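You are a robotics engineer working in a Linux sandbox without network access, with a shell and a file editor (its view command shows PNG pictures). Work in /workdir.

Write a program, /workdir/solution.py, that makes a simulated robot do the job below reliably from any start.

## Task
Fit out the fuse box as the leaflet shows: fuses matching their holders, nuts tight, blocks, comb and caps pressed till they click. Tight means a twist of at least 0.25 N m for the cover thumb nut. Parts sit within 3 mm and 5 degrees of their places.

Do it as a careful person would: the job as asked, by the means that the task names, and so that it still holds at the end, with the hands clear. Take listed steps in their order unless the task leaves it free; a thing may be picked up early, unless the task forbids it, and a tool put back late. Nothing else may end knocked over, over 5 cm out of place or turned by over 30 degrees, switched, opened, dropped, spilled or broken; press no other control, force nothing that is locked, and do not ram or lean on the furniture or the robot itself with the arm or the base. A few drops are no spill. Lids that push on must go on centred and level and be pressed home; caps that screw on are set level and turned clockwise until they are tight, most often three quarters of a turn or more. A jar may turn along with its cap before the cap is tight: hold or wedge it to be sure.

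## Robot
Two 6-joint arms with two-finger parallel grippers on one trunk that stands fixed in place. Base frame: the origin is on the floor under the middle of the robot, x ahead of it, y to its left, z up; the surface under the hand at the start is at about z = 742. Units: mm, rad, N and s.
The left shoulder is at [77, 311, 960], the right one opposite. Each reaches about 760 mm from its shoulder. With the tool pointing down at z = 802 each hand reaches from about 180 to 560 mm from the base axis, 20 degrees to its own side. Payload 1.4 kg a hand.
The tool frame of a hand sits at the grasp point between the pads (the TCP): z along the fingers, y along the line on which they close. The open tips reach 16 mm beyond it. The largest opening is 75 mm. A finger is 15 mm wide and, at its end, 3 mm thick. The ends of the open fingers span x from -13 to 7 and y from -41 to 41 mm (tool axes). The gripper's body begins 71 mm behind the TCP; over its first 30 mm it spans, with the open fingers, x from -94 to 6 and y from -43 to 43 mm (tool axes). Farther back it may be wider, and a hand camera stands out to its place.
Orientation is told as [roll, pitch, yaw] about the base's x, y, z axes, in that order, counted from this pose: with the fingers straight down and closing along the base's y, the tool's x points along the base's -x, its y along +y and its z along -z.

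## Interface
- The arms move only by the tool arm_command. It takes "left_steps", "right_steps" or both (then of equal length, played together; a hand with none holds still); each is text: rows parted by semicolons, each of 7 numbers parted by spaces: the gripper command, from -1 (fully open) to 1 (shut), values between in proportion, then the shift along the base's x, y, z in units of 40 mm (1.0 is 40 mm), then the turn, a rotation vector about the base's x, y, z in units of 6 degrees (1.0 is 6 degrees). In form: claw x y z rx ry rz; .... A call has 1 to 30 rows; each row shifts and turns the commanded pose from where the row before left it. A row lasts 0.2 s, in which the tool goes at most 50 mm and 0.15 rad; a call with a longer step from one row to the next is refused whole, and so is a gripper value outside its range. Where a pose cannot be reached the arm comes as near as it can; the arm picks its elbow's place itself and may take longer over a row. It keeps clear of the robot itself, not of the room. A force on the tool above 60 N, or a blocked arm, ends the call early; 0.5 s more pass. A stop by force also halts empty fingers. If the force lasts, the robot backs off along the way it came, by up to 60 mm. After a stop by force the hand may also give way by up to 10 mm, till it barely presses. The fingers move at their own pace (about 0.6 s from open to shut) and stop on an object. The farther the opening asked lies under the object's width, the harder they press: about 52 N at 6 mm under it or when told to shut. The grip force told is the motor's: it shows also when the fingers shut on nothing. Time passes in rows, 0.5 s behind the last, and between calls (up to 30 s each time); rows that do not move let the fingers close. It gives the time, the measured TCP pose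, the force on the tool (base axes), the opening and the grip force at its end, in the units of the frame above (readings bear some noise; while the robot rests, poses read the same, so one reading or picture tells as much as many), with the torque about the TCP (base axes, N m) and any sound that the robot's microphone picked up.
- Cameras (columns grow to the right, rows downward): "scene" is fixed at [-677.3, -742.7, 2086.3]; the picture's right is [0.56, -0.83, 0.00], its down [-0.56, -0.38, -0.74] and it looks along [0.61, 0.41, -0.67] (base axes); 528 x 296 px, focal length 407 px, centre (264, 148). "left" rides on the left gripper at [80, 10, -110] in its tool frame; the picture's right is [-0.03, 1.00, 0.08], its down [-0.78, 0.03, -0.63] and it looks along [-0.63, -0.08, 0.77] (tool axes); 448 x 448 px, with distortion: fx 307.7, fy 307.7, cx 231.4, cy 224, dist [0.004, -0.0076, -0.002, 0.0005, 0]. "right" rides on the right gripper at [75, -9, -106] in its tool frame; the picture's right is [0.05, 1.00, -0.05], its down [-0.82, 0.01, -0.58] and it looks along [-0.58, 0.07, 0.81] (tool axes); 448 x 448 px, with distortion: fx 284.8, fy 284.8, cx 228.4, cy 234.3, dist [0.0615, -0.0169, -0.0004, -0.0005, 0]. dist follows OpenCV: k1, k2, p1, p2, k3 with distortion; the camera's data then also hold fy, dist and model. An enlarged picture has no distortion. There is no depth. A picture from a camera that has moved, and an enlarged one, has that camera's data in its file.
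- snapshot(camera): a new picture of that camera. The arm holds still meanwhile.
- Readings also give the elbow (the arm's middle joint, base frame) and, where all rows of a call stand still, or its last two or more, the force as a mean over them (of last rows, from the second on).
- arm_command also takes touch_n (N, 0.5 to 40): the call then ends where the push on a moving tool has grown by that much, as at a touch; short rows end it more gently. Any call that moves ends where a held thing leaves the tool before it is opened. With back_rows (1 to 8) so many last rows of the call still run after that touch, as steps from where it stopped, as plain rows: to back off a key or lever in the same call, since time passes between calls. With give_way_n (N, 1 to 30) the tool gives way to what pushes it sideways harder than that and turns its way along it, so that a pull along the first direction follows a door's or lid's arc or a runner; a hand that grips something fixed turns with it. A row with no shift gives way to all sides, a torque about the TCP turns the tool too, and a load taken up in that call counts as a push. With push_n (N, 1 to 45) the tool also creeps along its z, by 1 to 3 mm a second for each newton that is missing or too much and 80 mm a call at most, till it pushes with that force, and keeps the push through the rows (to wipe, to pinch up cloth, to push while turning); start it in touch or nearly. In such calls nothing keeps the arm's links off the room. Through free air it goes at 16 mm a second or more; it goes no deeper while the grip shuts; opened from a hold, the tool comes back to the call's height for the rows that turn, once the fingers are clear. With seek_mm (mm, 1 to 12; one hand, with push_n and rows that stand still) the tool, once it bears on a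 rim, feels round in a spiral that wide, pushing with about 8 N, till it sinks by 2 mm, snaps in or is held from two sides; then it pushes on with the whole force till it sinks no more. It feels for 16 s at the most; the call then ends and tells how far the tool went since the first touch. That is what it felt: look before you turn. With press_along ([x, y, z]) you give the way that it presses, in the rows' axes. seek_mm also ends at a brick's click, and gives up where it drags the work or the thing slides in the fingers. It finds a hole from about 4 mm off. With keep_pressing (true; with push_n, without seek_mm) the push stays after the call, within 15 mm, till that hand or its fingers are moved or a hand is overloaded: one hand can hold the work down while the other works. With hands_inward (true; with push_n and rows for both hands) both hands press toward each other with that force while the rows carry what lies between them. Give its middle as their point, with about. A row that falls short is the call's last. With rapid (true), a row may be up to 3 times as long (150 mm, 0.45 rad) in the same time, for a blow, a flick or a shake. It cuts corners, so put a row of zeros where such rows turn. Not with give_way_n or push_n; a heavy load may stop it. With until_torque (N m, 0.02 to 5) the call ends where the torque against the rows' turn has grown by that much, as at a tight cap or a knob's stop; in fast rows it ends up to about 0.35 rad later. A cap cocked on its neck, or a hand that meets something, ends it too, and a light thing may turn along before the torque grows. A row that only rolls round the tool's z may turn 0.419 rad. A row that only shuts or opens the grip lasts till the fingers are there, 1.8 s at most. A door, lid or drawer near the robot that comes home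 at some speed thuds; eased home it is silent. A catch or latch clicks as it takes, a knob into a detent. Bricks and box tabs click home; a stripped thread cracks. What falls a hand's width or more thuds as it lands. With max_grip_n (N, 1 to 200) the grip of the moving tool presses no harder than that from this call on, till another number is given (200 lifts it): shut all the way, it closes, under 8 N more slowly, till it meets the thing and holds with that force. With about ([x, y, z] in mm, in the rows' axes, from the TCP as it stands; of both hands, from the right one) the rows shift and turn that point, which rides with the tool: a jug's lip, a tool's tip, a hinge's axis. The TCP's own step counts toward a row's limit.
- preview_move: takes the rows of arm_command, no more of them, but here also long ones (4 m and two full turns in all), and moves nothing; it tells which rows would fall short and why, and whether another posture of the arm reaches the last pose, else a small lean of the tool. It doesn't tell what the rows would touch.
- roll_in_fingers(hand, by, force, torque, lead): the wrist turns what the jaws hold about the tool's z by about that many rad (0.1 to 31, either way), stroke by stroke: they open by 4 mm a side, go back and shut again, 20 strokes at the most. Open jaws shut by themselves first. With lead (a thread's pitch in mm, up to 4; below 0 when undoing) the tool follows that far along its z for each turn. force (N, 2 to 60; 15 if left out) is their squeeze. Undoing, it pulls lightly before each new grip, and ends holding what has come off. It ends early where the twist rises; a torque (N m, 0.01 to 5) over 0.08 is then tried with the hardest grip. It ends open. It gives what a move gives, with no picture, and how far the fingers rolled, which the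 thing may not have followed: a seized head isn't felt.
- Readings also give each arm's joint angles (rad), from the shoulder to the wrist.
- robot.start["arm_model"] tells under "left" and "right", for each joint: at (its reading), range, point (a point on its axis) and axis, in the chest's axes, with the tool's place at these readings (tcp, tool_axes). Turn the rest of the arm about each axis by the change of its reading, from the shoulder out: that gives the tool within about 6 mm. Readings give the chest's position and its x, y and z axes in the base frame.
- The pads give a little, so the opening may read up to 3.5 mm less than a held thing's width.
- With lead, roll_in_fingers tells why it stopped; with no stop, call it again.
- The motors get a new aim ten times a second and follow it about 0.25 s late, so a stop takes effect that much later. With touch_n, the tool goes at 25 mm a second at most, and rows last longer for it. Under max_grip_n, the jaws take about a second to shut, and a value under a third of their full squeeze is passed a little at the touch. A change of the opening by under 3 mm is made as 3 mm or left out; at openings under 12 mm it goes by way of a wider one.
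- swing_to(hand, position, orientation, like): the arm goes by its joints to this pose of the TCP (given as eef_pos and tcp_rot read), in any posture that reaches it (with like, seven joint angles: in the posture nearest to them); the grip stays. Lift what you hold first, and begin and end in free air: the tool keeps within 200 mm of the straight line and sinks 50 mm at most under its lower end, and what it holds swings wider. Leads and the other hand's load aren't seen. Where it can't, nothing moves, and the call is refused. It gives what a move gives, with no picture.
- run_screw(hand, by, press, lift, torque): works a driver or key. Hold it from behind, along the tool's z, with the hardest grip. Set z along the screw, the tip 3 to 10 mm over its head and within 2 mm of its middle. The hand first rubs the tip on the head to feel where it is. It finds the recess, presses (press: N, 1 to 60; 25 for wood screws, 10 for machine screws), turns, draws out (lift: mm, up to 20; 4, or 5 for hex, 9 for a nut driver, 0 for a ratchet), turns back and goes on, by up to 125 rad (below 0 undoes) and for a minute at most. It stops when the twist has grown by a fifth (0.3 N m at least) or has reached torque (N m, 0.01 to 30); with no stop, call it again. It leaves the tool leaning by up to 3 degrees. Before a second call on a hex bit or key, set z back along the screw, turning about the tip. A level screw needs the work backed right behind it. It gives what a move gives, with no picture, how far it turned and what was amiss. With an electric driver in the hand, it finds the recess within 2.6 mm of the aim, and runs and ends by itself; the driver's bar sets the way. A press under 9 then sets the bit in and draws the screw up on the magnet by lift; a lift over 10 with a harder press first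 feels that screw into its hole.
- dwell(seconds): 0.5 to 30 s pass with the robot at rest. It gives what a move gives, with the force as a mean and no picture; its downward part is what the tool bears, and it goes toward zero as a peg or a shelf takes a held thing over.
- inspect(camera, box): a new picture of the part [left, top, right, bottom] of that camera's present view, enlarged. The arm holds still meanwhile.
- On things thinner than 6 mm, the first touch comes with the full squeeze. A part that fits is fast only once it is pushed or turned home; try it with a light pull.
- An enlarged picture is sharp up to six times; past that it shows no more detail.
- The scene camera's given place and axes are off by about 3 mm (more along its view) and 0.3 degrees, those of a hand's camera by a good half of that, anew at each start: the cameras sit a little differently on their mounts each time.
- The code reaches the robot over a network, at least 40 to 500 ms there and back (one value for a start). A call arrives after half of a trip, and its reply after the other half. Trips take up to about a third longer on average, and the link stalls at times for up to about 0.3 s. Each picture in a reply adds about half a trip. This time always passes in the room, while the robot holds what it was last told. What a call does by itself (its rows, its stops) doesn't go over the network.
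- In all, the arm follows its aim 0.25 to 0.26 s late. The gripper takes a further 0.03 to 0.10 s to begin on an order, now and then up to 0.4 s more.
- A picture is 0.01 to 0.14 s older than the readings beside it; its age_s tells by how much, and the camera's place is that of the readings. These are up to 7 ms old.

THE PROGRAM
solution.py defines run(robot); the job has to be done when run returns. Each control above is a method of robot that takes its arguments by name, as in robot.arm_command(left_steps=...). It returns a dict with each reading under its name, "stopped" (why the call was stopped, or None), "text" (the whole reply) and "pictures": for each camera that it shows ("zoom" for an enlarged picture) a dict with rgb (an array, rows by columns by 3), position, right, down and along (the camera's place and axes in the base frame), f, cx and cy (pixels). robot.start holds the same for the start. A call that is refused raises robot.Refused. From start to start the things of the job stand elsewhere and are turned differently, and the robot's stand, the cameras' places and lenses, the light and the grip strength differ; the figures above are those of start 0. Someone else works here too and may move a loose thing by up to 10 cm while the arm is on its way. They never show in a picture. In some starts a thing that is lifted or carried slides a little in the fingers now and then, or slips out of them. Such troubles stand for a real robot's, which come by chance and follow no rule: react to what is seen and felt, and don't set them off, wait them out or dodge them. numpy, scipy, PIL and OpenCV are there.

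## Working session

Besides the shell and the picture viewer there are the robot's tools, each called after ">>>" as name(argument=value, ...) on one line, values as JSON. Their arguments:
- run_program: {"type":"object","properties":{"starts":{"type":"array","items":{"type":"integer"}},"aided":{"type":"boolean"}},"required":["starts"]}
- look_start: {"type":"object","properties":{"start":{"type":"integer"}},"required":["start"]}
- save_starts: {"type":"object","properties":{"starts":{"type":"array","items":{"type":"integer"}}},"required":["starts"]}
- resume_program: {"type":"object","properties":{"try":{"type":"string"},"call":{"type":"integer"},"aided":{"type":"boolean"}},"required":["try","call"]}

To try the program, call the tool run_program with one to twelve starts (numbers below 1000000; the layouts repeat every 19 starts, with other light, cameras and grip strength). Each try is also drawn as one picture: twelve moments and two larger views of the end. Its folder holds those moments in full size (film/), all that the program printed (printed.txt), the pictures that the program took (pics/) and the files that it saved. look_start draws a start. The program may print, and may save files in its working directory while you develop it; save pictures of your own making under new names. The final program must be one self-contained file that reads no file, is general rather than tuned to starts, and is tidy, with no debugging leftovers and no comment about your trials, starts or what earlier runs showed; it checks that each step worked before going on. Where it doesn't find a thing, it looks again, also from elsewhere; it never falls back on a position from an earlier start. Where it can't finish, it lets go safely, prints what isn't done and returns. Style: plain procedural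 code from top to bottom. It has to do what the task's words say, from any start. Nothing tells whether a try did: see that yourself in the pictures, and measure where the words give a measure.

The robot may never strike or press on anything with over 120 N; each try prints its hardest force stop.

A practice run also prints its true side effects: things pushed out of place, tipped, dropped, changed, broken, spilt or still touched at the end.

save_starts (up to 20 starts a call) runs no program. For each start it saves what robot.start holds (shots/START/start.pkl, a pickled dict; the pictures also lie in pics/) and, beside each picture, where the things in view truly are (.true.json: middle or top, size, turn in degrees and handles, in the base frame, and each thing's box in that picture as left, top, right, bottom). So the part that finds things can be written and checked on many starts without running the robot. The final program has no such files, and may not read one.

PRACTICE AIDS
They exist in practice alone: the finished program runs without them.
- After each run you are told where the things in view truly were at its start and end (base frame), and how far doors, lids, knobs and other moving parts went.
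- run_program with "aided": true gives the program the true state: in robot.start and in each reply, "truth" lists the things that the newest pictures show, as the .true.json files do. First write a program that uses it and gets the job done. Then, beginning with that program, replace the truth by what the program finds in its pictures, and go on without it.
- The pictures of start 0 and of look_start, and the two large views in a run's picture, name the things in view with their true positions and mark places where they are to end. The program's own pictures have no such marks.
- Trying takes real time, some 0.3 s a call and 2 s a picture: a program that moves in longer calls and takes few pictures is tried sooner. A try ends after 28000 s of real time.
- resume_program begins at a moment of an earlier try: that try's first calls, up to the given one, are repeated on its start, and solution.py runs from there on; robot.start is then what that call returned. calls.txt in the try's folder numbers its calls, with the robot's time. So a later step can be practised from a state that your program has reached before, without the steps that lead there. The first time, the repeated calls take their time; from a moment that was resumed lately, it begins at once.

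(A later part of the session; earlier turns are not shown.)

>>> run_program(starts=[304,308,309,310,311,312,313,314,317,318,319,320], aided=true)

```text
start 304: the program ran to its end; ended at 2720 s after 1851 calls; force stops 0; side effects: none; picture: runs/046_start304/film.png
truly, at the start (base frame, mm): blue cartridge fuse middle [261.0, 94.0, 761.0], turned -180.0 degrees; red cartridge fuse middle [489.0, 199.0, 761.0], turned 162.0 degrees; green cartridge fuse middle [432.0, 102.0, 761.0], turned 7.0 degrees; yellow cartridge fuse middle [516.0, 254.0, 761.0], turned -91.0 degrees; fuse box cover middle [516.0, -317.0, 765.0], turned -105.0 degrees; blue fuse holder middle [341.0, 170.0, 753.0], turned -3.0 degrees; fuse cap middle [419.0, -169.0, 753.0], turned 125.0 degrees; red fuse holder middle [413.0, 289.0, 753.0], turned -28.0 degrees; green fuse holder middle [613.0, 391.0, 753.0], turned 39.0 degrees; fuse cap middle [338.0, -144.0, 753.0], turned -1.0 degrees; yellow fuse holder middle [397.0, 25.0, 753.0], turned -1.0 degrees; fuse cap middle [324.0, -280.0, 753.0], turned 19.0 degrees; isolator block middle [494.0, 139.0, 774.0], turned -99.0 degrees; busbar comb middle [708.0, 250.0, 747.0], turned 80.0 degrees; cover thumb nut middle [395.0, -278.0, 749.0], turned -25.0 degrees; fuse box base middle [546.0, -45.0, 788.0], turned -93.0 degrees
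truly, at the end (base frame, mm): red cartridge fuse middle [537.0, -56.0, 817.0], turned 99.0 degrees; green cartridge fuse middle [534.0, -79.0, 817.0], turned -65.0 degrees; fuse box cover middle [539.0, -48.0, 811.0], turned -97.0 degrees; blue fuse holder middle [541.0, -34.0, 795.0], turned -96.0 degrees; fuse cap middle [541.0, -34.0, 834.0], turned -31.0 degrees; red fuse holder middle [537.0, -57.0, 795.0], turned -96.0 degrees; fuse cap middle [532.0, -102.0, 834.0], turned -101.0 degrees; green fuse holder middle [535.0, -79.0, 795.0], turned -96.0 degrees; fuse cap middle [537.0, -57.0, 834.0], turned -36.0 degrees; yellow fuse holder middle [532.0, -102.0, 795.0], turned -96.0 degrees; fuse cap middle [535.0, -79.0, 834.0], turned -44.0 degrees; isolator block middle [544.0, -4.0, 800.0], turned -96.0 degrees; busbar comb middle [576.0, -57.0, 802.0], turned -96.0 degrees; cover thumb nut middle [529.0, -136.0, 828.0], turned -45.0 degrees; cover thumb nut middle [548.0, 38.0, 828.0], turned -112.0 degrees
1851 2

start 308: the program ran to its end; ended at 2447 s after 1648 calls; force stops 0; side effects: none; picture: runs/046_start308/film.png
truly, at the start (base frame, mm): blue cartridge fuse middle [466.0, 159.0, 754.0], turned -42.0 degrees; red cartridge fuse middle [722.0, -9.0, 754.0], turned 8.0 degrees; green cartridge fuse middle [601.0, 433.0, 754.0], turned 56.0 degrees; yellow cartridge fuse middle [556.0, 411.0, 754.0], turned -49.0 degrees; fuse box cover middle [580.0, -353.0, 758.0], turned -88.0 degrees; blue fuse holder middle [475.0, 246.0, 746.0], turned -176.0 degrees; fuse cap middle [430.0, -451.0, 746.0], turned -124.0 degrees; red fuse holder middle [446.0, 520.0, 746.0], turned 100.0 degrees; fuse cap middle [477.0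, -222.0, 746.0], turned -153.0 degrees; green fuse holder middle [304.0, 306.0, 746.0], turned -128.0 degrees; fuse cap middle [325.0, -197.0, 746.0], turned -29.0 degrees; yellow fuse holder middle [767.0, 249.0, 746.0], turned 162.0 degrees; fuse cap middle [607.0, -219.0, 746.0], turned 101.0 degrees; isolator block middle [382.0, -51.0, 753.0], turned -7.0 degrees; busbar comb middle [328.0, 125.0, 741.0], turned 35.0 degrees; cover thumb nut middle [328.0, -255.0, 743.0], turned 123.0 degrees
truly, at the end (base frame, mm): blue cartridge fuse middle [569.0, -30.0, 807.0], turned -44.0 degrees; green cartridge fuse middle [557.0, -71.0, 807.0], turned 11.0 degrees; yellow cartridge fuse middle [553.0, -91.0, 807.0], turned -121.0 degrees; fuse box cover middle [565.0, -44.0, 801.0], turned -105.0 degrees; blue fuse holder middle [569.0, -31.0, 785.0], turned -105.0 degrees; fuse cap middle [569.0, -31.0, 822.0], turned 110.0 degrees; red fuse holder middle [563.0, -51.0, 785.0], turned -105.0 degrees; fuse cap middle [558.0, -71.0, 822.0], turned -92.0 degrees; green fuse holder middle [558.0, -71.0, 785.0], turned -105.0 degrees; fuse cap middle [563.0, -51.0, 822.0], turned -132.0 degrees; yellow fuse holder middle [553.0, -92.0, 785.0], turned -105.0 degrees; fuse cap middle [553.0, -92.0, 822.0], turned 166.0 degrees; isolator block middle [576.0, -4.0, 790.0], turned -105.0 degrees; busbar comb middle [598.0, -57.0, 793.0], turned -104.0 degrees; cover thumb nut middle [586.0, 34.0, 816.0], turned 76.0 degrees; cover thumb nut middle [544.0, -123.0, 816.0], turned -111.0 degrees
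1648 0

start 309: the program ran to its end; ended at 925 s after 460 calls; force stops 0; side effects: none; picture: runs/046_start309/film.png
truly, at the start (base frame, mm): blue cartridge fuse middle [733.0, 16.0, 757.0], turned -9.0 degrees; red cartridge fuse middle [492.0, 129.0, 757.0], turned -172.0 degrees; green cartridge fuse middle [456.0, 78.0, 757.0], turned -96.0 degrees; yellow cartridge fuse middle [394.0, 99.0, 757.0], turned 77.0 degrees; fuse box cover middle [668.0, -246.0, 761.0], turned -89.0 degrees; blue fuse holder middle [413.0, -9.0, 749.0], turned 0.0 degrees; fuse cap middle [393.0, -211.0, 749.0], turned -148.0 degrees; fuse cap middle [579.0, -382.0, 749.0], turned 7.0 degrees; green fuse holder middle [575.0, 362.0, 749.0], turned 9.0 degrees; fuse cap middle [527.0, -289.0, 749.0], turned 71.0 degrees; yellow fuse holder middle [382.0, 236.0, 749.0], turned 22.0 degrees; fuse cap middle [416.0, -132.0, 749.0], turned 152.0 degrees; isolator block middle [441.0, 401.0, 756.0], turned 136.0 degrees; busbar comb middle [785.0, 381.0, 744.0], turned 86.0 degrees; cover thumb nut middle [714.0, -407.0, 745.0], turned -53.0 degrees; cover thumb nut middle [514.0, -166.0, 745.0], turned 64.0 degrees
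truly, at the end (base frame, mm): blue cartridge fuse middle [753.0, -1.0, 744.0], turned 40.0 degrees; red cartridge fuse middle [328.0, 439.0, 757.0], turned 32.0 degrees; fuse box cover middle [668.0, -246.0, 761.0], turned -89.0 degrees; red fuse holder middle [552.0, 258.0, 765.0], turned -40.0 degrees; fuse cap middle [579.0, -382.0, 749.0], turned 7.0 degrees; green fuse holder middle [575.0, 362.0, 749.0], turned 9.0 degrees; fuse cap middle [527.0, -289.0, 749.0], turned 71.0 degrees; yellow fuse holder middle [382.0, 236.0, 749.0], turned 22.0 degrees; fuse cap middle [416.0, -132.0, 749.0], turned 152.0 degrees; isolator block middle [441.0, 401.0, 756.0], turned 136.0 degrees; busbar comb middle [785.0, 381.0, 744.0], turned 86.0 degrees; cover thumb nut middle [714.0, -407.0, 745.0], turned -53.0 degrees; cover thumb nut middle [514.0, -166.0, 745.0], turned 64.0 degrees
460 10

start 310: the program ran to its end; ended at 2200 s after 1598 calls; force stops 0; side effects: none; picture: runs/046_start310/film.png
truly, at the start (base frame, mm): blue cartridge fuse middle [673.0, 128.0, 758.0], turned -53.0 degrees; red cartridge fuse middle [638.0, 451.0, 758.0], turned -80.0 degrees; green cartridge fuse middle [482.0, 462.0, 758.0], turned -132.0 degrees; yellow cartridge fuse middle [316.0, 428.0, 758.0], turned -157.0 degrees; fuse box cover middle [547.0, -213.0, 761.0], turned -83.0 degrees; blue fuse holder middle [407.0, 320.0, 749.0], turned -101.0 degrees; fuse cap middle [382.0, -352.0, 749.0], turned 175.0 degrees; red fuse holder middle [364.0, -6.0, 749.0], turned -11.0 degrees; fuse cap middle [407.0, -193.0, 749.0], turned -40.0 degrees; green fuse holder middle [287.0, 322.0, 749.0], turned -173.0 degrees; fuse cap middle [341.0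, -150.0, 749.0], turned 174.0 degrees; yellow fuse holder middle [624.0, 502.0, 749.0], turned -89.0 degrees; fuse cap middle [690.0, -429.0, 749.0], turned 179.0 degrees; isolator block middle [360.0, 192.0, 770.0], turned -83.0 degrees; busbar comb middle [415.0, 411.0, 744.0], turned -179.0 degrees; cover thumb nut middle [719.0, -309.0, 746.0], turned 145.0 degrees
truly, at the end (base frame, mm): blue cartridge fuse middle [536.0, 68.0, 812.0], turned 21.0 degrees; red cartridge fuse middle [537.0, 46.0, 812.0], turned 141.0 degrees; fuse box cover middle [537.0, 53.0, 806.0], turned -86.0 degrees; blue fuse holder middle [535.0, 68.0, 790.0], turned -86.0 degrees; fuse cap middle [540.0, 2.0, 828.0], turned 37.0 degrees; red fuse holder middle [537.0, 46.0, 790.0], turned -86.0 degrees; fuse cap middle [535.0, 68.0, 828.0], turned -51.0 degrees; green fuse holder middle [538.0, 24.0, 790.0], turned -86.0 degrees; fuse cap middle [537.0, 46.0, 828.0], turned 162.0 degrees; yellow fuse holder middle [540.0, 2.0, 790.0], turned -86.0 degrees; fuse cap middle [538.0, 24.0, 828.0], turned -86.0 degrees; isolator block middle [534.0, 97.0, 795.0], turned -86.0 degrees; busbar comb middle [574.0, 52.0, 797.0], turned -86.0 degrees; cover thumb nut middle [531.0, 137.0, 822.0], turned -133.0 degrees; cover thumb nut middle [542.0, -32.0, 822.0], turned -152.0 degrees
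1598 0

start 311: the program ran to its end; ended at 2221 s after 1571 calls; force stops 0; side effects: none; picture: runs/046_start311/film.png
truly, at the start (base frame, mm): blue cartridge fuse middle [411.0, 314.0, 753.0], turned 104.0 degrees; red cartridge fuse middle [568.0, 489.0, 753.0], turned -47.0 degrees; fuse box cover middle [582.0, -302.0, 757.0], turned -87.0 degrees; blue fuse holder middle [507.0, 354.0, 746.0], turned -33.0 degrees; fuse cap middle [481.0, -445.0, 745.0], turned 18.0 degrees; red fuse holder middle [482.0, 190.0, 761.0], turned -89.0 degrees; fuse cap middle [417.0, -284.0, 745.0], turned -110.0 degrees; green fuse holder middle [321.0, 315.0, 746.0], turned -120.0 degrees; fuse cap middle [356.0, -63.0, 745.0], turned -3.0 degrees; yellow fuse holder middle [485.0, 258.0, 761.0], turned -112.0 degrees; fuse cap middle [240.0, -378.0, 745.0], turned 106.0 degrees; isolator block middle [321.0, 48.0, 752.0], turned 164.0 degrees; busbar comb middle [713.0, 166.0, 740.0], turned 85.0 degrees; cover thumb nut middle [477.0, -380.0, 742.0], turned 126.0 degrees; cover thumb nut middle [330.0, -328.0, 742.0], turned 22.0 degrees; fuse box base middle [506.0, -34.0, 778.0], turned -114.0 degrees
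truly, at the end (base frame, mm): blue cartridge fuse middle [512.0, -23.0, 805.0], turned 92.0 degrees; red cartridge fuse middle [502.0, -42.0, 805.0], turned -96.0 degrees; fuse box cover middle [505.0, -37.0, 799.0], turned -117.0 degrees; blue fuse holder middle [512.0, -24.0, 784.0], turned -117.0 degrees; fuse cap middle [502.0, -42.0, 820.0], turned 100.0 degrees; red fuse holder middle [502.0, -42.0, 784.0], turned -117.0 degrees; fuse cap middle [493.0, -60.0, 820.0], turned -104.0 degrees; green fuse holder middle [492.0, -60.0, 784.0], turned -117.0 degrees; fuse cap middle [512.0, -24.0, 820.0], turned -108.0 degrees; yellow fuse holder middle [483.0, -79.0, 784.0], turned -117.0 degrees; fuse cap middle [483.0, -79.0, 820.0], turned -89.0 degrees; isolator block middle [524.0, 1.0, 788.0], turned -117.0 degrees; busbar comb middle [535.0, -55.0, 791.0], turned -117.0 degrees; cover thumb nut middle [469.0, -107.0, 814.0], turned 148.0 degrees; cover thumb nut middle [541.0, 35.0, 814.0], turned -45.0 degrees
1571 1

start 312: the program ran to its end; ended at 2801 s after 1853 calls; force stops 0; side effects: none; picture: runs/046_start312/film.png
truly, at the start (base frame, mm): blue cartridge fuse middle [485.0, 189.0, 759.0], turned -123.0 degrees; yellow cartridge fuse middle [459.0, 144.0, 759.0], turned 46.0 degrees; fuse box cover middle [579.0, -288.0, 763.0], turned 89.0 degrees; blue fuse holder middle [484.0, 270.0, 752.0], turned -86.0 degrees; fuse cap middle [369.0, -67.0, 751.0], turned -5.0 degrees; red fuse holder middle [333.0, 34.0, 752.0], turned -58.0 degrees; fuse cap middle [352.0, -408.0, 751.0], turned -93.0 degrees; green fuse holder middle [357.0, 128.0, 752.0], turned -24.0 degrees; fuse cap middle [411.0, -332.0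, 751.0], turned 60.0 degrees; yellow fuse holder middle [364.0, 368.0, 752.0], turned -32.0 degrees; fuse cap middle [347.0, -318.0, 751.0], turned 55.0 degrees; isolator block middle [748.0, 167.0, 758.0], turned -89.0 degrees; busbar comb middle [278.0, 202.0, 746.0], turned -44.0 degrees; cover thumb nut middle [381.0, -237.0, 748.0], turned 12.0 degrees; cover thumb nut middle [439.0, -239.0, 748.0], turned -106.0 degrees; fuse box base middle [532.0, -6.0, 784.0], turned -108.0 degrees
truly, at the end (base frame, mm): blue cartridge fuse middle [540.0, 1.0, 811.0], turned -126.0 degrees; yellow cartridge fuse middle [519.0, -58.0, 811.0], turned -134.0 degrees; fuse box cover middle [536.0, -11.0, 805.0], turned -109.0 degrees; blue fuse holder middle [540.0, 1.0, 790.0], turned -109.0 degrees; fuse cap middle [540.0, 1.0, 826.0], turned 147.0 degrees; red fuse holder middle [533.0, -18.0, 790.0], turned -109.0 degrees; fuse cap middle [526.0, -38.0, 826.0], turned 0.0 degrees; green fuse holder middle [526.0, -38.0, 790.0], turned -109.0 degrees; fuse cap middle [519.0, -57.0, 826.0], turned 81.0 degrees; yellow fuse holder middle [519.0, -57.0, 790.0], turned -109.0 degrees; fuse cap middle [533.0, -18.0, 826.0], turned -163.0 degrees; isolator block middle [548.0, 27.0, 794.0], turned -109.0 degrees; busbar comb middle [567.0, -26.0, 797.0], turned -109.0 degrees; cover thumb nut middle [561.0, 64.0, 820.0], turned -148.0 degrees; cover thumb nut middle [509.0, -88.0, 820.0], turned -59.0 degrees
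1853 1

start 313: the program ran to its end; ended at 893 s after 494 calls; force stops 0; side effects: none; picture: runs/046_start313/film.png
truly, at the start (base frame, mm): blue cartridge fuse middle [446.0, 204.0, 757.0], turned -54.0 degrees; red cartridge fuse middle [718.0, 394.0, 757.0], turned -163.0 degrees; yellow cartridge fuse middle [572.0, 266.0, 757.0], turned 43.0 degrees; fuse box cover middle [597.0, -255.0, 761.0], turned -102.0 degrees; blue fuse holder middle [386.0, 376.0, 748.0], turned -2.0 degrees; fuse cap middle [415.0, -99.0, 748.0], turned 169.0 degrees; red fuse holder middle [401.0, -8.0, 748.0], turned -14.0 degrees; fuse cap middle [580.0, -397.0, 748.0], turned 165.0 degrees; green fuse holder middle [484.0, 238.0, 748.0], turned 26.0 degrees; yellow fuse holder middle [534.0, 549.0, 748.0], turned 73.0 degrees; isolator block middle [370.0, 160.0, 756.0], turned 15.0 degrees; busbar comb middle [772.0, 296.0, 742.0], turned -37.0 degrees; cover thumb nut middle [740.0, -73.0, 744.0], turned 41.0 degrees; cover thumb nut middle [386.0, -162.0, 744.0], turned 145.0 degrees; fuse box base middle [580.0, 26.0, 784.0], turned -89.0 degrees
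truly, at the end (base frame, mm): blue cartridge fuse middle [446.0, 204.0, 757.0], turned -54.0 degrees; red cartridge fuse middle [718.0, 394.0, 757.0], turned -163.0 degrees; yellow cartridge fuse middle [572.0, 266.0, 757.0], turned 43.0 degrees; fuse box cover middle [594.0, -257.0, 761.0], turned -102.0 degrees; blue fuse holder middle [386.0, 376.0, 748.0], turned -2.0 degrees; red fuse holder middle [355.0, -378.0, 748.0], turned 46.0 degrees; green fuse holder middle [484.0, 238.0, 748.0], turned 26.0 degrees; yellow fuse holder middle [534.0, 549.0, 748.0], turned 73.0 degrees; isolator block middle [281.0, 493.0, 756.0], turned 95.0 degrees; busbar comb middle [744.0, 325.0, 742.0], turned -29.0 degrees
494 10

start 314: the program ran to its end; ended at 2168 s after 1573 calls; force stops 0; side effects: none; picture: runs/046_start314/film.png
truly, at the start (base frame, mm): red cartridge fuse middle [440.0, 147.0, 758.0], turned -121.0 degrees; green cartridge fuse middle [598.0, 105.0, 758.0], turned -86.0 degrees; yellow cartridge fuse middle [384.0, -169.0, 758.0], turned 21.0 degrees; fuse box cover middle [528.0, -295.0, 762.0], turned -76.0 degrees; blue fuse holder middle [300.0, 2.0, 750.0], turned 27.0 degrees; fuse cap middle [613.0, -184.0, 750.0], turned 59.0 degrees; red fuse holder middle [338.0, 147.0, 766.0], turned -97.0 degrees; fuse cap middle [327.0, -79.0, 750.0], turned -89.0 degrees; green fuse holder middle [299.0, 245.0, 750.0], turned 55.0 degrees; fuse cap middle [289.0, -195.0, 750.0], turned -4.0 degrees; yellow fuse holder middle [601.0, 458.0, 750.0], turned 161.0 degrees; isolator block middle [343.0, 397.0, 757.0], turned -66.0 degrees; busbar comb middle [684.0, 289.0, 745.0], turned -75.0 degrees; cover thumb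 nut middle [316.0, -226.0, 747.0], turned 65.0 degrees; fuse box base middle [503.0, -42.0, 782.0], turned -88.0 degrees; fuse rack middle [563.0, 252.0, 750.0], turned -42.0 degrees
truly, at the end (base frame, mm): red cartridge fuse middle [496.0, -56.0, 809.0], turned 27.0 degrees; green cartridge fuse middle [498.0, -77.0, 809.0], turned 9.0 degrees; yellow cartridge fuse middle [498.0, -97.0, 809.0], turned -135.0 degrees; fuse box cover middle [498.0, -50.0, 804.0], turned -89.0 degrees; blue fuse holder middle [497.0, -35.0, 789.0], turned -89.0 degrees; fuse cap middle [497.0, -56.0, 824.0], turned 120.0 degrees; red fuse holder middle [497.0, -56.0, 789.0], turned -89.0 degrees; fuse cap middle [497.0, -35.0, 824.0], turned -58.0 degrees; green fuse holder middle [497.0, -77.0, 789.0], turned -89.0 degrees; fuse cap middle [497.0, -77.0, 824.0], turned -94.0 degrees; yellow fuse holder middle [498.0, -97.0, 789.0], turned -89.0 degrees; fuse cap middle [498.0, -97.0, 824.0], turned 73.0 degrees; isolator block middle [497.0, -8.0, 793.0], turned -89.0 degrees; cover thumb nut middle [496.0, 30.0, 818.0], turned -99.0 degrees; cover thumb nut middle [498.0, -129.0, 818.0], turned -168.0 degrees
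1573 0

start 317: the program ran to its end; ended at 2505 s after 1778 calls; force stops 1, the hardest at 60 N; side effects: none; picture: runs/046_start317/film.png
truly, at the start (base frame, mm): red cartridge fuse middle [377.0, 275.0, 763.0], turned 75.0 degrees; green cartridge fuse middle [328.0, 349.0, 763.0], turned -23.0 degrees; yellow cartridge fuse middle [362.0, 176.0, 763.0], turned -34.0 degrees; fuse box cover middle [637.0, -204.0, 766.0], turned -75.0 degrees; blue fuse holder middle [612.0, 551.0, 755.0], turned -141.0 degrees; fuse cap middle [465.0, -182.0, 754.0], turned 9.0 degrees; red fuse holder middle [414.0, 505.0, 755.0], turned -177.0 degrees; fuse cap middle [446.0, -297.0, 754.0], turned -152.0 degrees; green fuse holder middle [309.0, 119.0, 755.0], turned 10.0 degrees; fuse cap middle [433.0, -391.0, 754.0], turned -142.0 degrees; yellow fuse holder middle [402.0, 361.0, 771.0], turned -101.0 degrees; fuse cap middle [548.0, -342.0, 754.0], turned 6.0 degrees; isolator block middle [483.0, 235.0, 775.0], turned -90.0 degrees; busbar comb middle [757.0, 339.0, 749.0], turned 47.0 degrees; cover thumb nut middle [374.0, 8.0, 751.0], turned 156.0 degrees; cover thumb nut middle [407.0, -128.0, 751.0], turned -105.0 degrees
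truly, at the end (base frame, mm): red cartridge fuse middle [498.0, 60.0, 816.0], turned -114.0 degrees; green cartridge fuse middle [497.0, 39.0, 816.0], turned -131.0 degrees; yellow cartridge fuse middle [497.0, 17.0, 816.0], turned -156.0 degrees; fuse box cover middle [498.0, 67.0, 810.0], turned -91.0 degrees; blue fuse holder middle [498.0, 81.0, 794.0], turned -91.0 degrees; fuse cap middle [498.0, 81.0, 832.0], turned 9.0 degrees; red fuse holder middle [497.0, 60.0, 795.0], turned -91.0 degrees; fuse cap middle [497.0, 60.0, 832.0], turned -135.0 degrees; green fuse holder middle [497.0, 38.0, 795.0], turned -91.0 degrees; fuse cap middle [497.0, 17.0, 832.0], turned 68.0 degrees; yellow fuse holder middle [497.0, 17.0, 794.0], turned -91.0 degrees; fuse cap middle [497.0, 39.0, 832.0], turned -165.0 degrees; isolator block middle [499.0, 109.0, 799.0], turned -91.0 degrees; busbar comb middle [534.0, 62.0, 802.0], turned -91.0 degrees; cover thumb nut middle [499.0, 149.0, 826.0], turned 53.0 degrees; cover thumb nut middle [496.0, -17.0, 826.0], turned 36.0 degrees
1778 1

start 318: the program ran to its end; ended at 2406 s after 1618 calls; force stops 0; side effects: none; picture: runs/046_start318/film.png
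truly, at the start (base frame, mm): blue cartridge fuse middle [318.0, -67.0, 750.0], turned -119.0 degrees; red cartridge fuse middle [479.0, 218.0, 750.0], turned -174.0 degrees; green cartridge fuse middle [535.0, 149.0, 750.0], turned -119.0 degrees; yellow cartridge fuse middle [526.0, 351.0, 750.0], turned -32.0 degrees; fuse box cover middle [515.0, -287.0, 753.0], turned -95.0 degrees; blue fuse holder middle [319.0, 328.0, 741.0], turned 46.0 degrees; fuse cap middle [288.0, -270.0, 741.0], turned -157.0 degrees; red fuse holder middle [574.0, 493.0, 741.0], turned 153.0 degrees; fuse cap middle [691.0, -459.0, 741.0], turned -118.0 degrees; green fuse holder middle [253.0, 72.0, 741.0], turned -34.0 degrees; fuse cap middle [516.0, -520.0, 741.0], turned 18.0 degrees; yellow fuse holder middle [467.0, 336.0, 741.0], turned -16.0 degrees; fuse cap middle [329.0, -363.0, 741.0], turned -48.0 degrees; isolator block middle [466.0, 154.0, 762.0], turned -82.0 degrees; busbar comb middle [767.0, 329.0, 736.0], turned 156.0 degrees; cover thumb nut middle [371.0, -230.0, 738.0], turned -117.0 degrees
truly, at the end (base frame, mm): red cartridge fuse middle [493.0, -50.0, 805.0], turned -51.0 degrees; green cartridge fuse middle [491.0, -72.0, 805.0], turned 9.0 degrees; yellow cartridge fuse middle [489.0, -94.0, 805.0], turned 162.0 degrees; fuse box cover middle [494.0, -42.0, 799.0], turned -95.0 degrees; blue fuse holder middle [495.0, -28.0, 782.0], turned -94.0 degrees; fuse cap middle [495.0, -28.0, 821.0], turned -56.0 degrees; red fuse holder middle [493.0, -50.0, 782.0], turned -94.0 degrees; fuse cap middle [493.0, -50.0, 821.0], turned -176.0 degrees; green fuse holder middle [491.0, -72.0, 782.0], turned -94.0 degrees; fuse cap middle [489.0, -94.0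, 821.0], turned -123.0 degrees; yellow fuse holder middle [490.0, -94.0, 783.0], turned -94.0 degrees; fuse cap middle [491.0, -72.0, 821.0], turned -91.0 degrees; isolator block middle [497.0, 1.0, 787.0], turned -94.0 degrees; busbar comb middle [531.0, -49.0, 790.0], turned -94.0 degrees; cover thumb nut middle [500.0, 43.0, 814.0], turned 11.0 degrees; cover thumb nut middle [488.0, -128.0, 814.0], turned 116.0 degrees
1618 0

start 319: the program ran to its end; ended at 2242 s after 1535 calls; force stops 0; side effects: none; picture: runs/046_start319/film.png
truly, at the start (base frame, mm): blue cartridge fuse middle [750.0, 316.0, 754.0], turned -109.0 degrees; red cartridge fuse middle [705.0, 345.0, 754.0], turned -90.0 degrees; green cartridge fuse middle [531.0, 203.0, 754.0], turned 15.0 degrees; yellow cartridge fuse middle [680.0, 473.0, 754.0], turned 170.0 degrees; fuse box cover middle [496.0, -247.0, 758.0], turned -109.0 degrees; blue fuse holder middle [386.0, 182.0, 746.0], turned 168.0 degrees; fuse cap middle [355.0, -318.0, 746.0], turned -18.0 degrees; red fuse holder middle [376.0, 512.0, 746.0], turned -132.0 degrees; fuse cap middle [261.0, -28.0, 746.0], turned 157.0 degrees; green fuse holder middle [263.0, 279.0, 746.0], turned -84.0 degrees; fuse cap middle [309.0, -140.0, 746.0], turned 168.0 degrees; yellow fuse holder middle [491.0, 308.0, 762.0], turned -92.0 degrees; fuse cap middle [572.0, -382.0, 746.0], turned 124.0 degrees; isolator block middle [425.0, 408.0, 753.0], turned 81.0 degrees; busbar comb middle [652.0, 13.0, 740.0], turned -109.0 degrees; cover thumb nut middle [409.0, -373.0, 742.0], turned 12.0 degrees
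truly, at the end (base frame, mm): blue cartridge fuse middle [521.0, 45.0, 810.0], turned -176.0 degrees; red cartridge fuse middle [519.0, 24.0, 810.0], turned -13.0 degrees; green cartridge fuse middle [518.0, 0.0, 810.0], turned 161.0 degrees; yellow cartridge fuse middle [517.0, -21.0, 810.0], turned -164.0 degrees; fuse box cover middle [520.0, 30.0, 804.0], turned -93.0 degrees; blue fuse holder middle [521.0, 45.0, 787.0], turned -93.0 degrees; fuse cap middle [520.0, 23.0, 826.0], turned -22.0 degrees; red fuse holder middle [520.0, 23.0, 787.0], turned -93.0 degrees; fuse cap middle [517.0, -22.0, 826.0], turned -25.0 degrees; green fuse holder middle [519.0, 1.0, 787.0], turned -93.0 degrees; fuse cap middle [521.0, 45.0, 826.0], turned 47.0 degrees; yellow fuse holder middle [517.0, -21.0, 787.0], turned -93.0 degrees; fuse cap middle [519.0, 0.0, 826.0], turned 174.0 degrees; isolator block middle [522.0, 75.0, 792.0], turned -93.0 degrees; busbar comb middle [557.0, 25.0, 795.0], turned -93.0 degrees; cover thumb nut middle [524.0, 116.0, 820.0], turned 61.0 degrees
1535 0

start 320: the program ran to its end; ended at 2767 s after 1589 calls; force stops 0; side effects: none; picture: runs/046_start320/film.png
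truly, at the start (base frame, mm): blue cartridge fuse middle [400.0, 411.0, 754.0], turned -156.0 degrees; red cartridge fuse middle [657.0, 208.0, 754.0], turned 176.0 degrees; green cartridge fuse middle [702.0, 193.0, 754.0], turned 128.0 degrees; yellow cartridge fuse middle [711.0, 88.0, 754.0], turned -27.0 degrees; fuse box cover middle [572.0, -135.0, 757.0], turned -80.0 degrees; blue fuse holder middle [425.0, 351.0, 746.0], turned 102.0 degrees; fuse cap middle [396.0, -3.0, 745.0], turned 59.0 degrees; red fuse holder middle [367.0, 529.0, 746.0], turned -115.0 degrees; fuse cap middle [652.0, -283.0, 745.0], turned -173.0 degrees; green fuse holder middle [317.0, 374.0, 746.0], turned -65.0 degrees; fuse cap middle [413.0, -94.0, 745.0], turned -12.0 degrees; yellow fuse holder middle [302.0, 264.0, 746.0], turned 128.0 degrees; fuse cap middle [365.0, -261.0, 745.0], turned 154.0 degrees; isolator block middle [459.0, 276.0, 766.0], turned -80.0 degrees; busbar comb middle [514.0, 593.0, 740.0], turned -17.0 degrees; cover thumb nut middle [428.0, -181.0, 742.0], turned 88.0 degrees
truly, at the end (base frame, mm): blue cartridge fuse middle [491.0, 116.0, 806.0], turned 149.0 degrees; red cartridge fuse middle [496.0, 95.0, 807.0], turned -66.0 degrees; green cartridge fuse middle [501.0, 74.0, 806.0], turned 44.0 degrees; yellow cartridge fuse middle [505.0, 53.0, 806.0], turned 58.0 degrees; fuse box cover middle [495.0, 101.0, 801.0], turned -77.0 degrees; blue fuse holder middle [491.0, 115.0, 785.0], turned -77.0 degrees; fuse cap middle [496.0, 94.0, 822.0], turned -167.0 degrees; red fuse holder middle [496.0, 94.0, 785.0], turned -77.0 degrees; fuse cap middle [506.0, 53.0, 822.0], turned -89.0 degrees; green fuse holder middle [501.0, 74.0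, 785.0], turned -77.0 degrees; fuse cap middle [491.0, 115.0, 822.0], turned -130.0 degrees; yellow fuse holder middle [506.0, 53.0, 785.0], turned -77.0 degrees; fuse cap middle [501.0, 74.0, 822.0], turned 150.0 degrees; isolator block middle [485.0, 142.0, 789.0], turned -77.0 degrees; busbar comb middle [530.0, 106.0, 792.0], turned -76.0 degrees; cover thumb nut middle [513.0, 21.0, 816.0], turned 97.0 degrees
1589 0
```

```bash
cd /workdir && wc -l src/*.py && grep TROU runs/046_start309/log.txt; grep TROU runs/046_start313/log.txt
```

```text
   184 src/a_kin.py
   153 src/b_shapes.py
   171 src/c_fit.py
   163 src/d_find.py
   177 src/e_calib.py
   160 src/f_move.py
   193 src/g_room.py
   212 src/h_survey.py
   237 src/i_plan.py
   188 src/j_hands.py
   256 src/k_mount.py
   227 src/l_job.py
  2321 total
372  TROUBLE the fingers closed to 0.0 mm, not on the blue fuse @ make_room deliver pick_up close_on 
399  TROUBLE no hand reaches the blue fuse @ make_room deliver free_up 
406  TROUBLE no hand reaches the blue fuse @ make_room deliver free_up 
413  TROUBLE no hand reaches the blue fuse @ make_room deliver free_up 
420  TROUBLE no hand reaches the blue fuse @ make_room deliver free_up 
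427  TROUBLE no hand reaches the blue fuse @ make_room deliver free_up 
434  TROUBLE no hand reaches the blue fuse @ make_room deliver free_up 
441  TROUBLE no hand reaches the blue fuse @ make_room deliver free_up 
448  TROUBLE no hand reaches the blue fuse @ make_room deliver free_up 
455  TROUBLE no hand reaches the blue fuse @ do_job persist make_room deliver free_up 
426  TROUBLE no hand reaches the comb @ make_room deliver free_up 
433  TROUBLE no hand reaches the comb @ make_room deliver free_up 
440  TROUBLE no hand reaches the comb @ make_room deliver free_up 
447  TROUBLE no hand reaches the comb @ make_room deliver free_up 
454  TROUBLE no hand reaches the comb @ make_room deliver free_up 
461  TROUBLE no hand reaches the comb @ make_room deliver free_up 
468  TROUBLE no hand reaches the comb @ make_room deliver free_up 
475  TROUBLE no hand reaches the comb @ make_room deliver free_up 
482  TROUBLE no hand reaches the comb @ make_room deliver free_up 
489  TROUBLE no hand reaches the comb @ do_job persist make_room deliver free_up 
```

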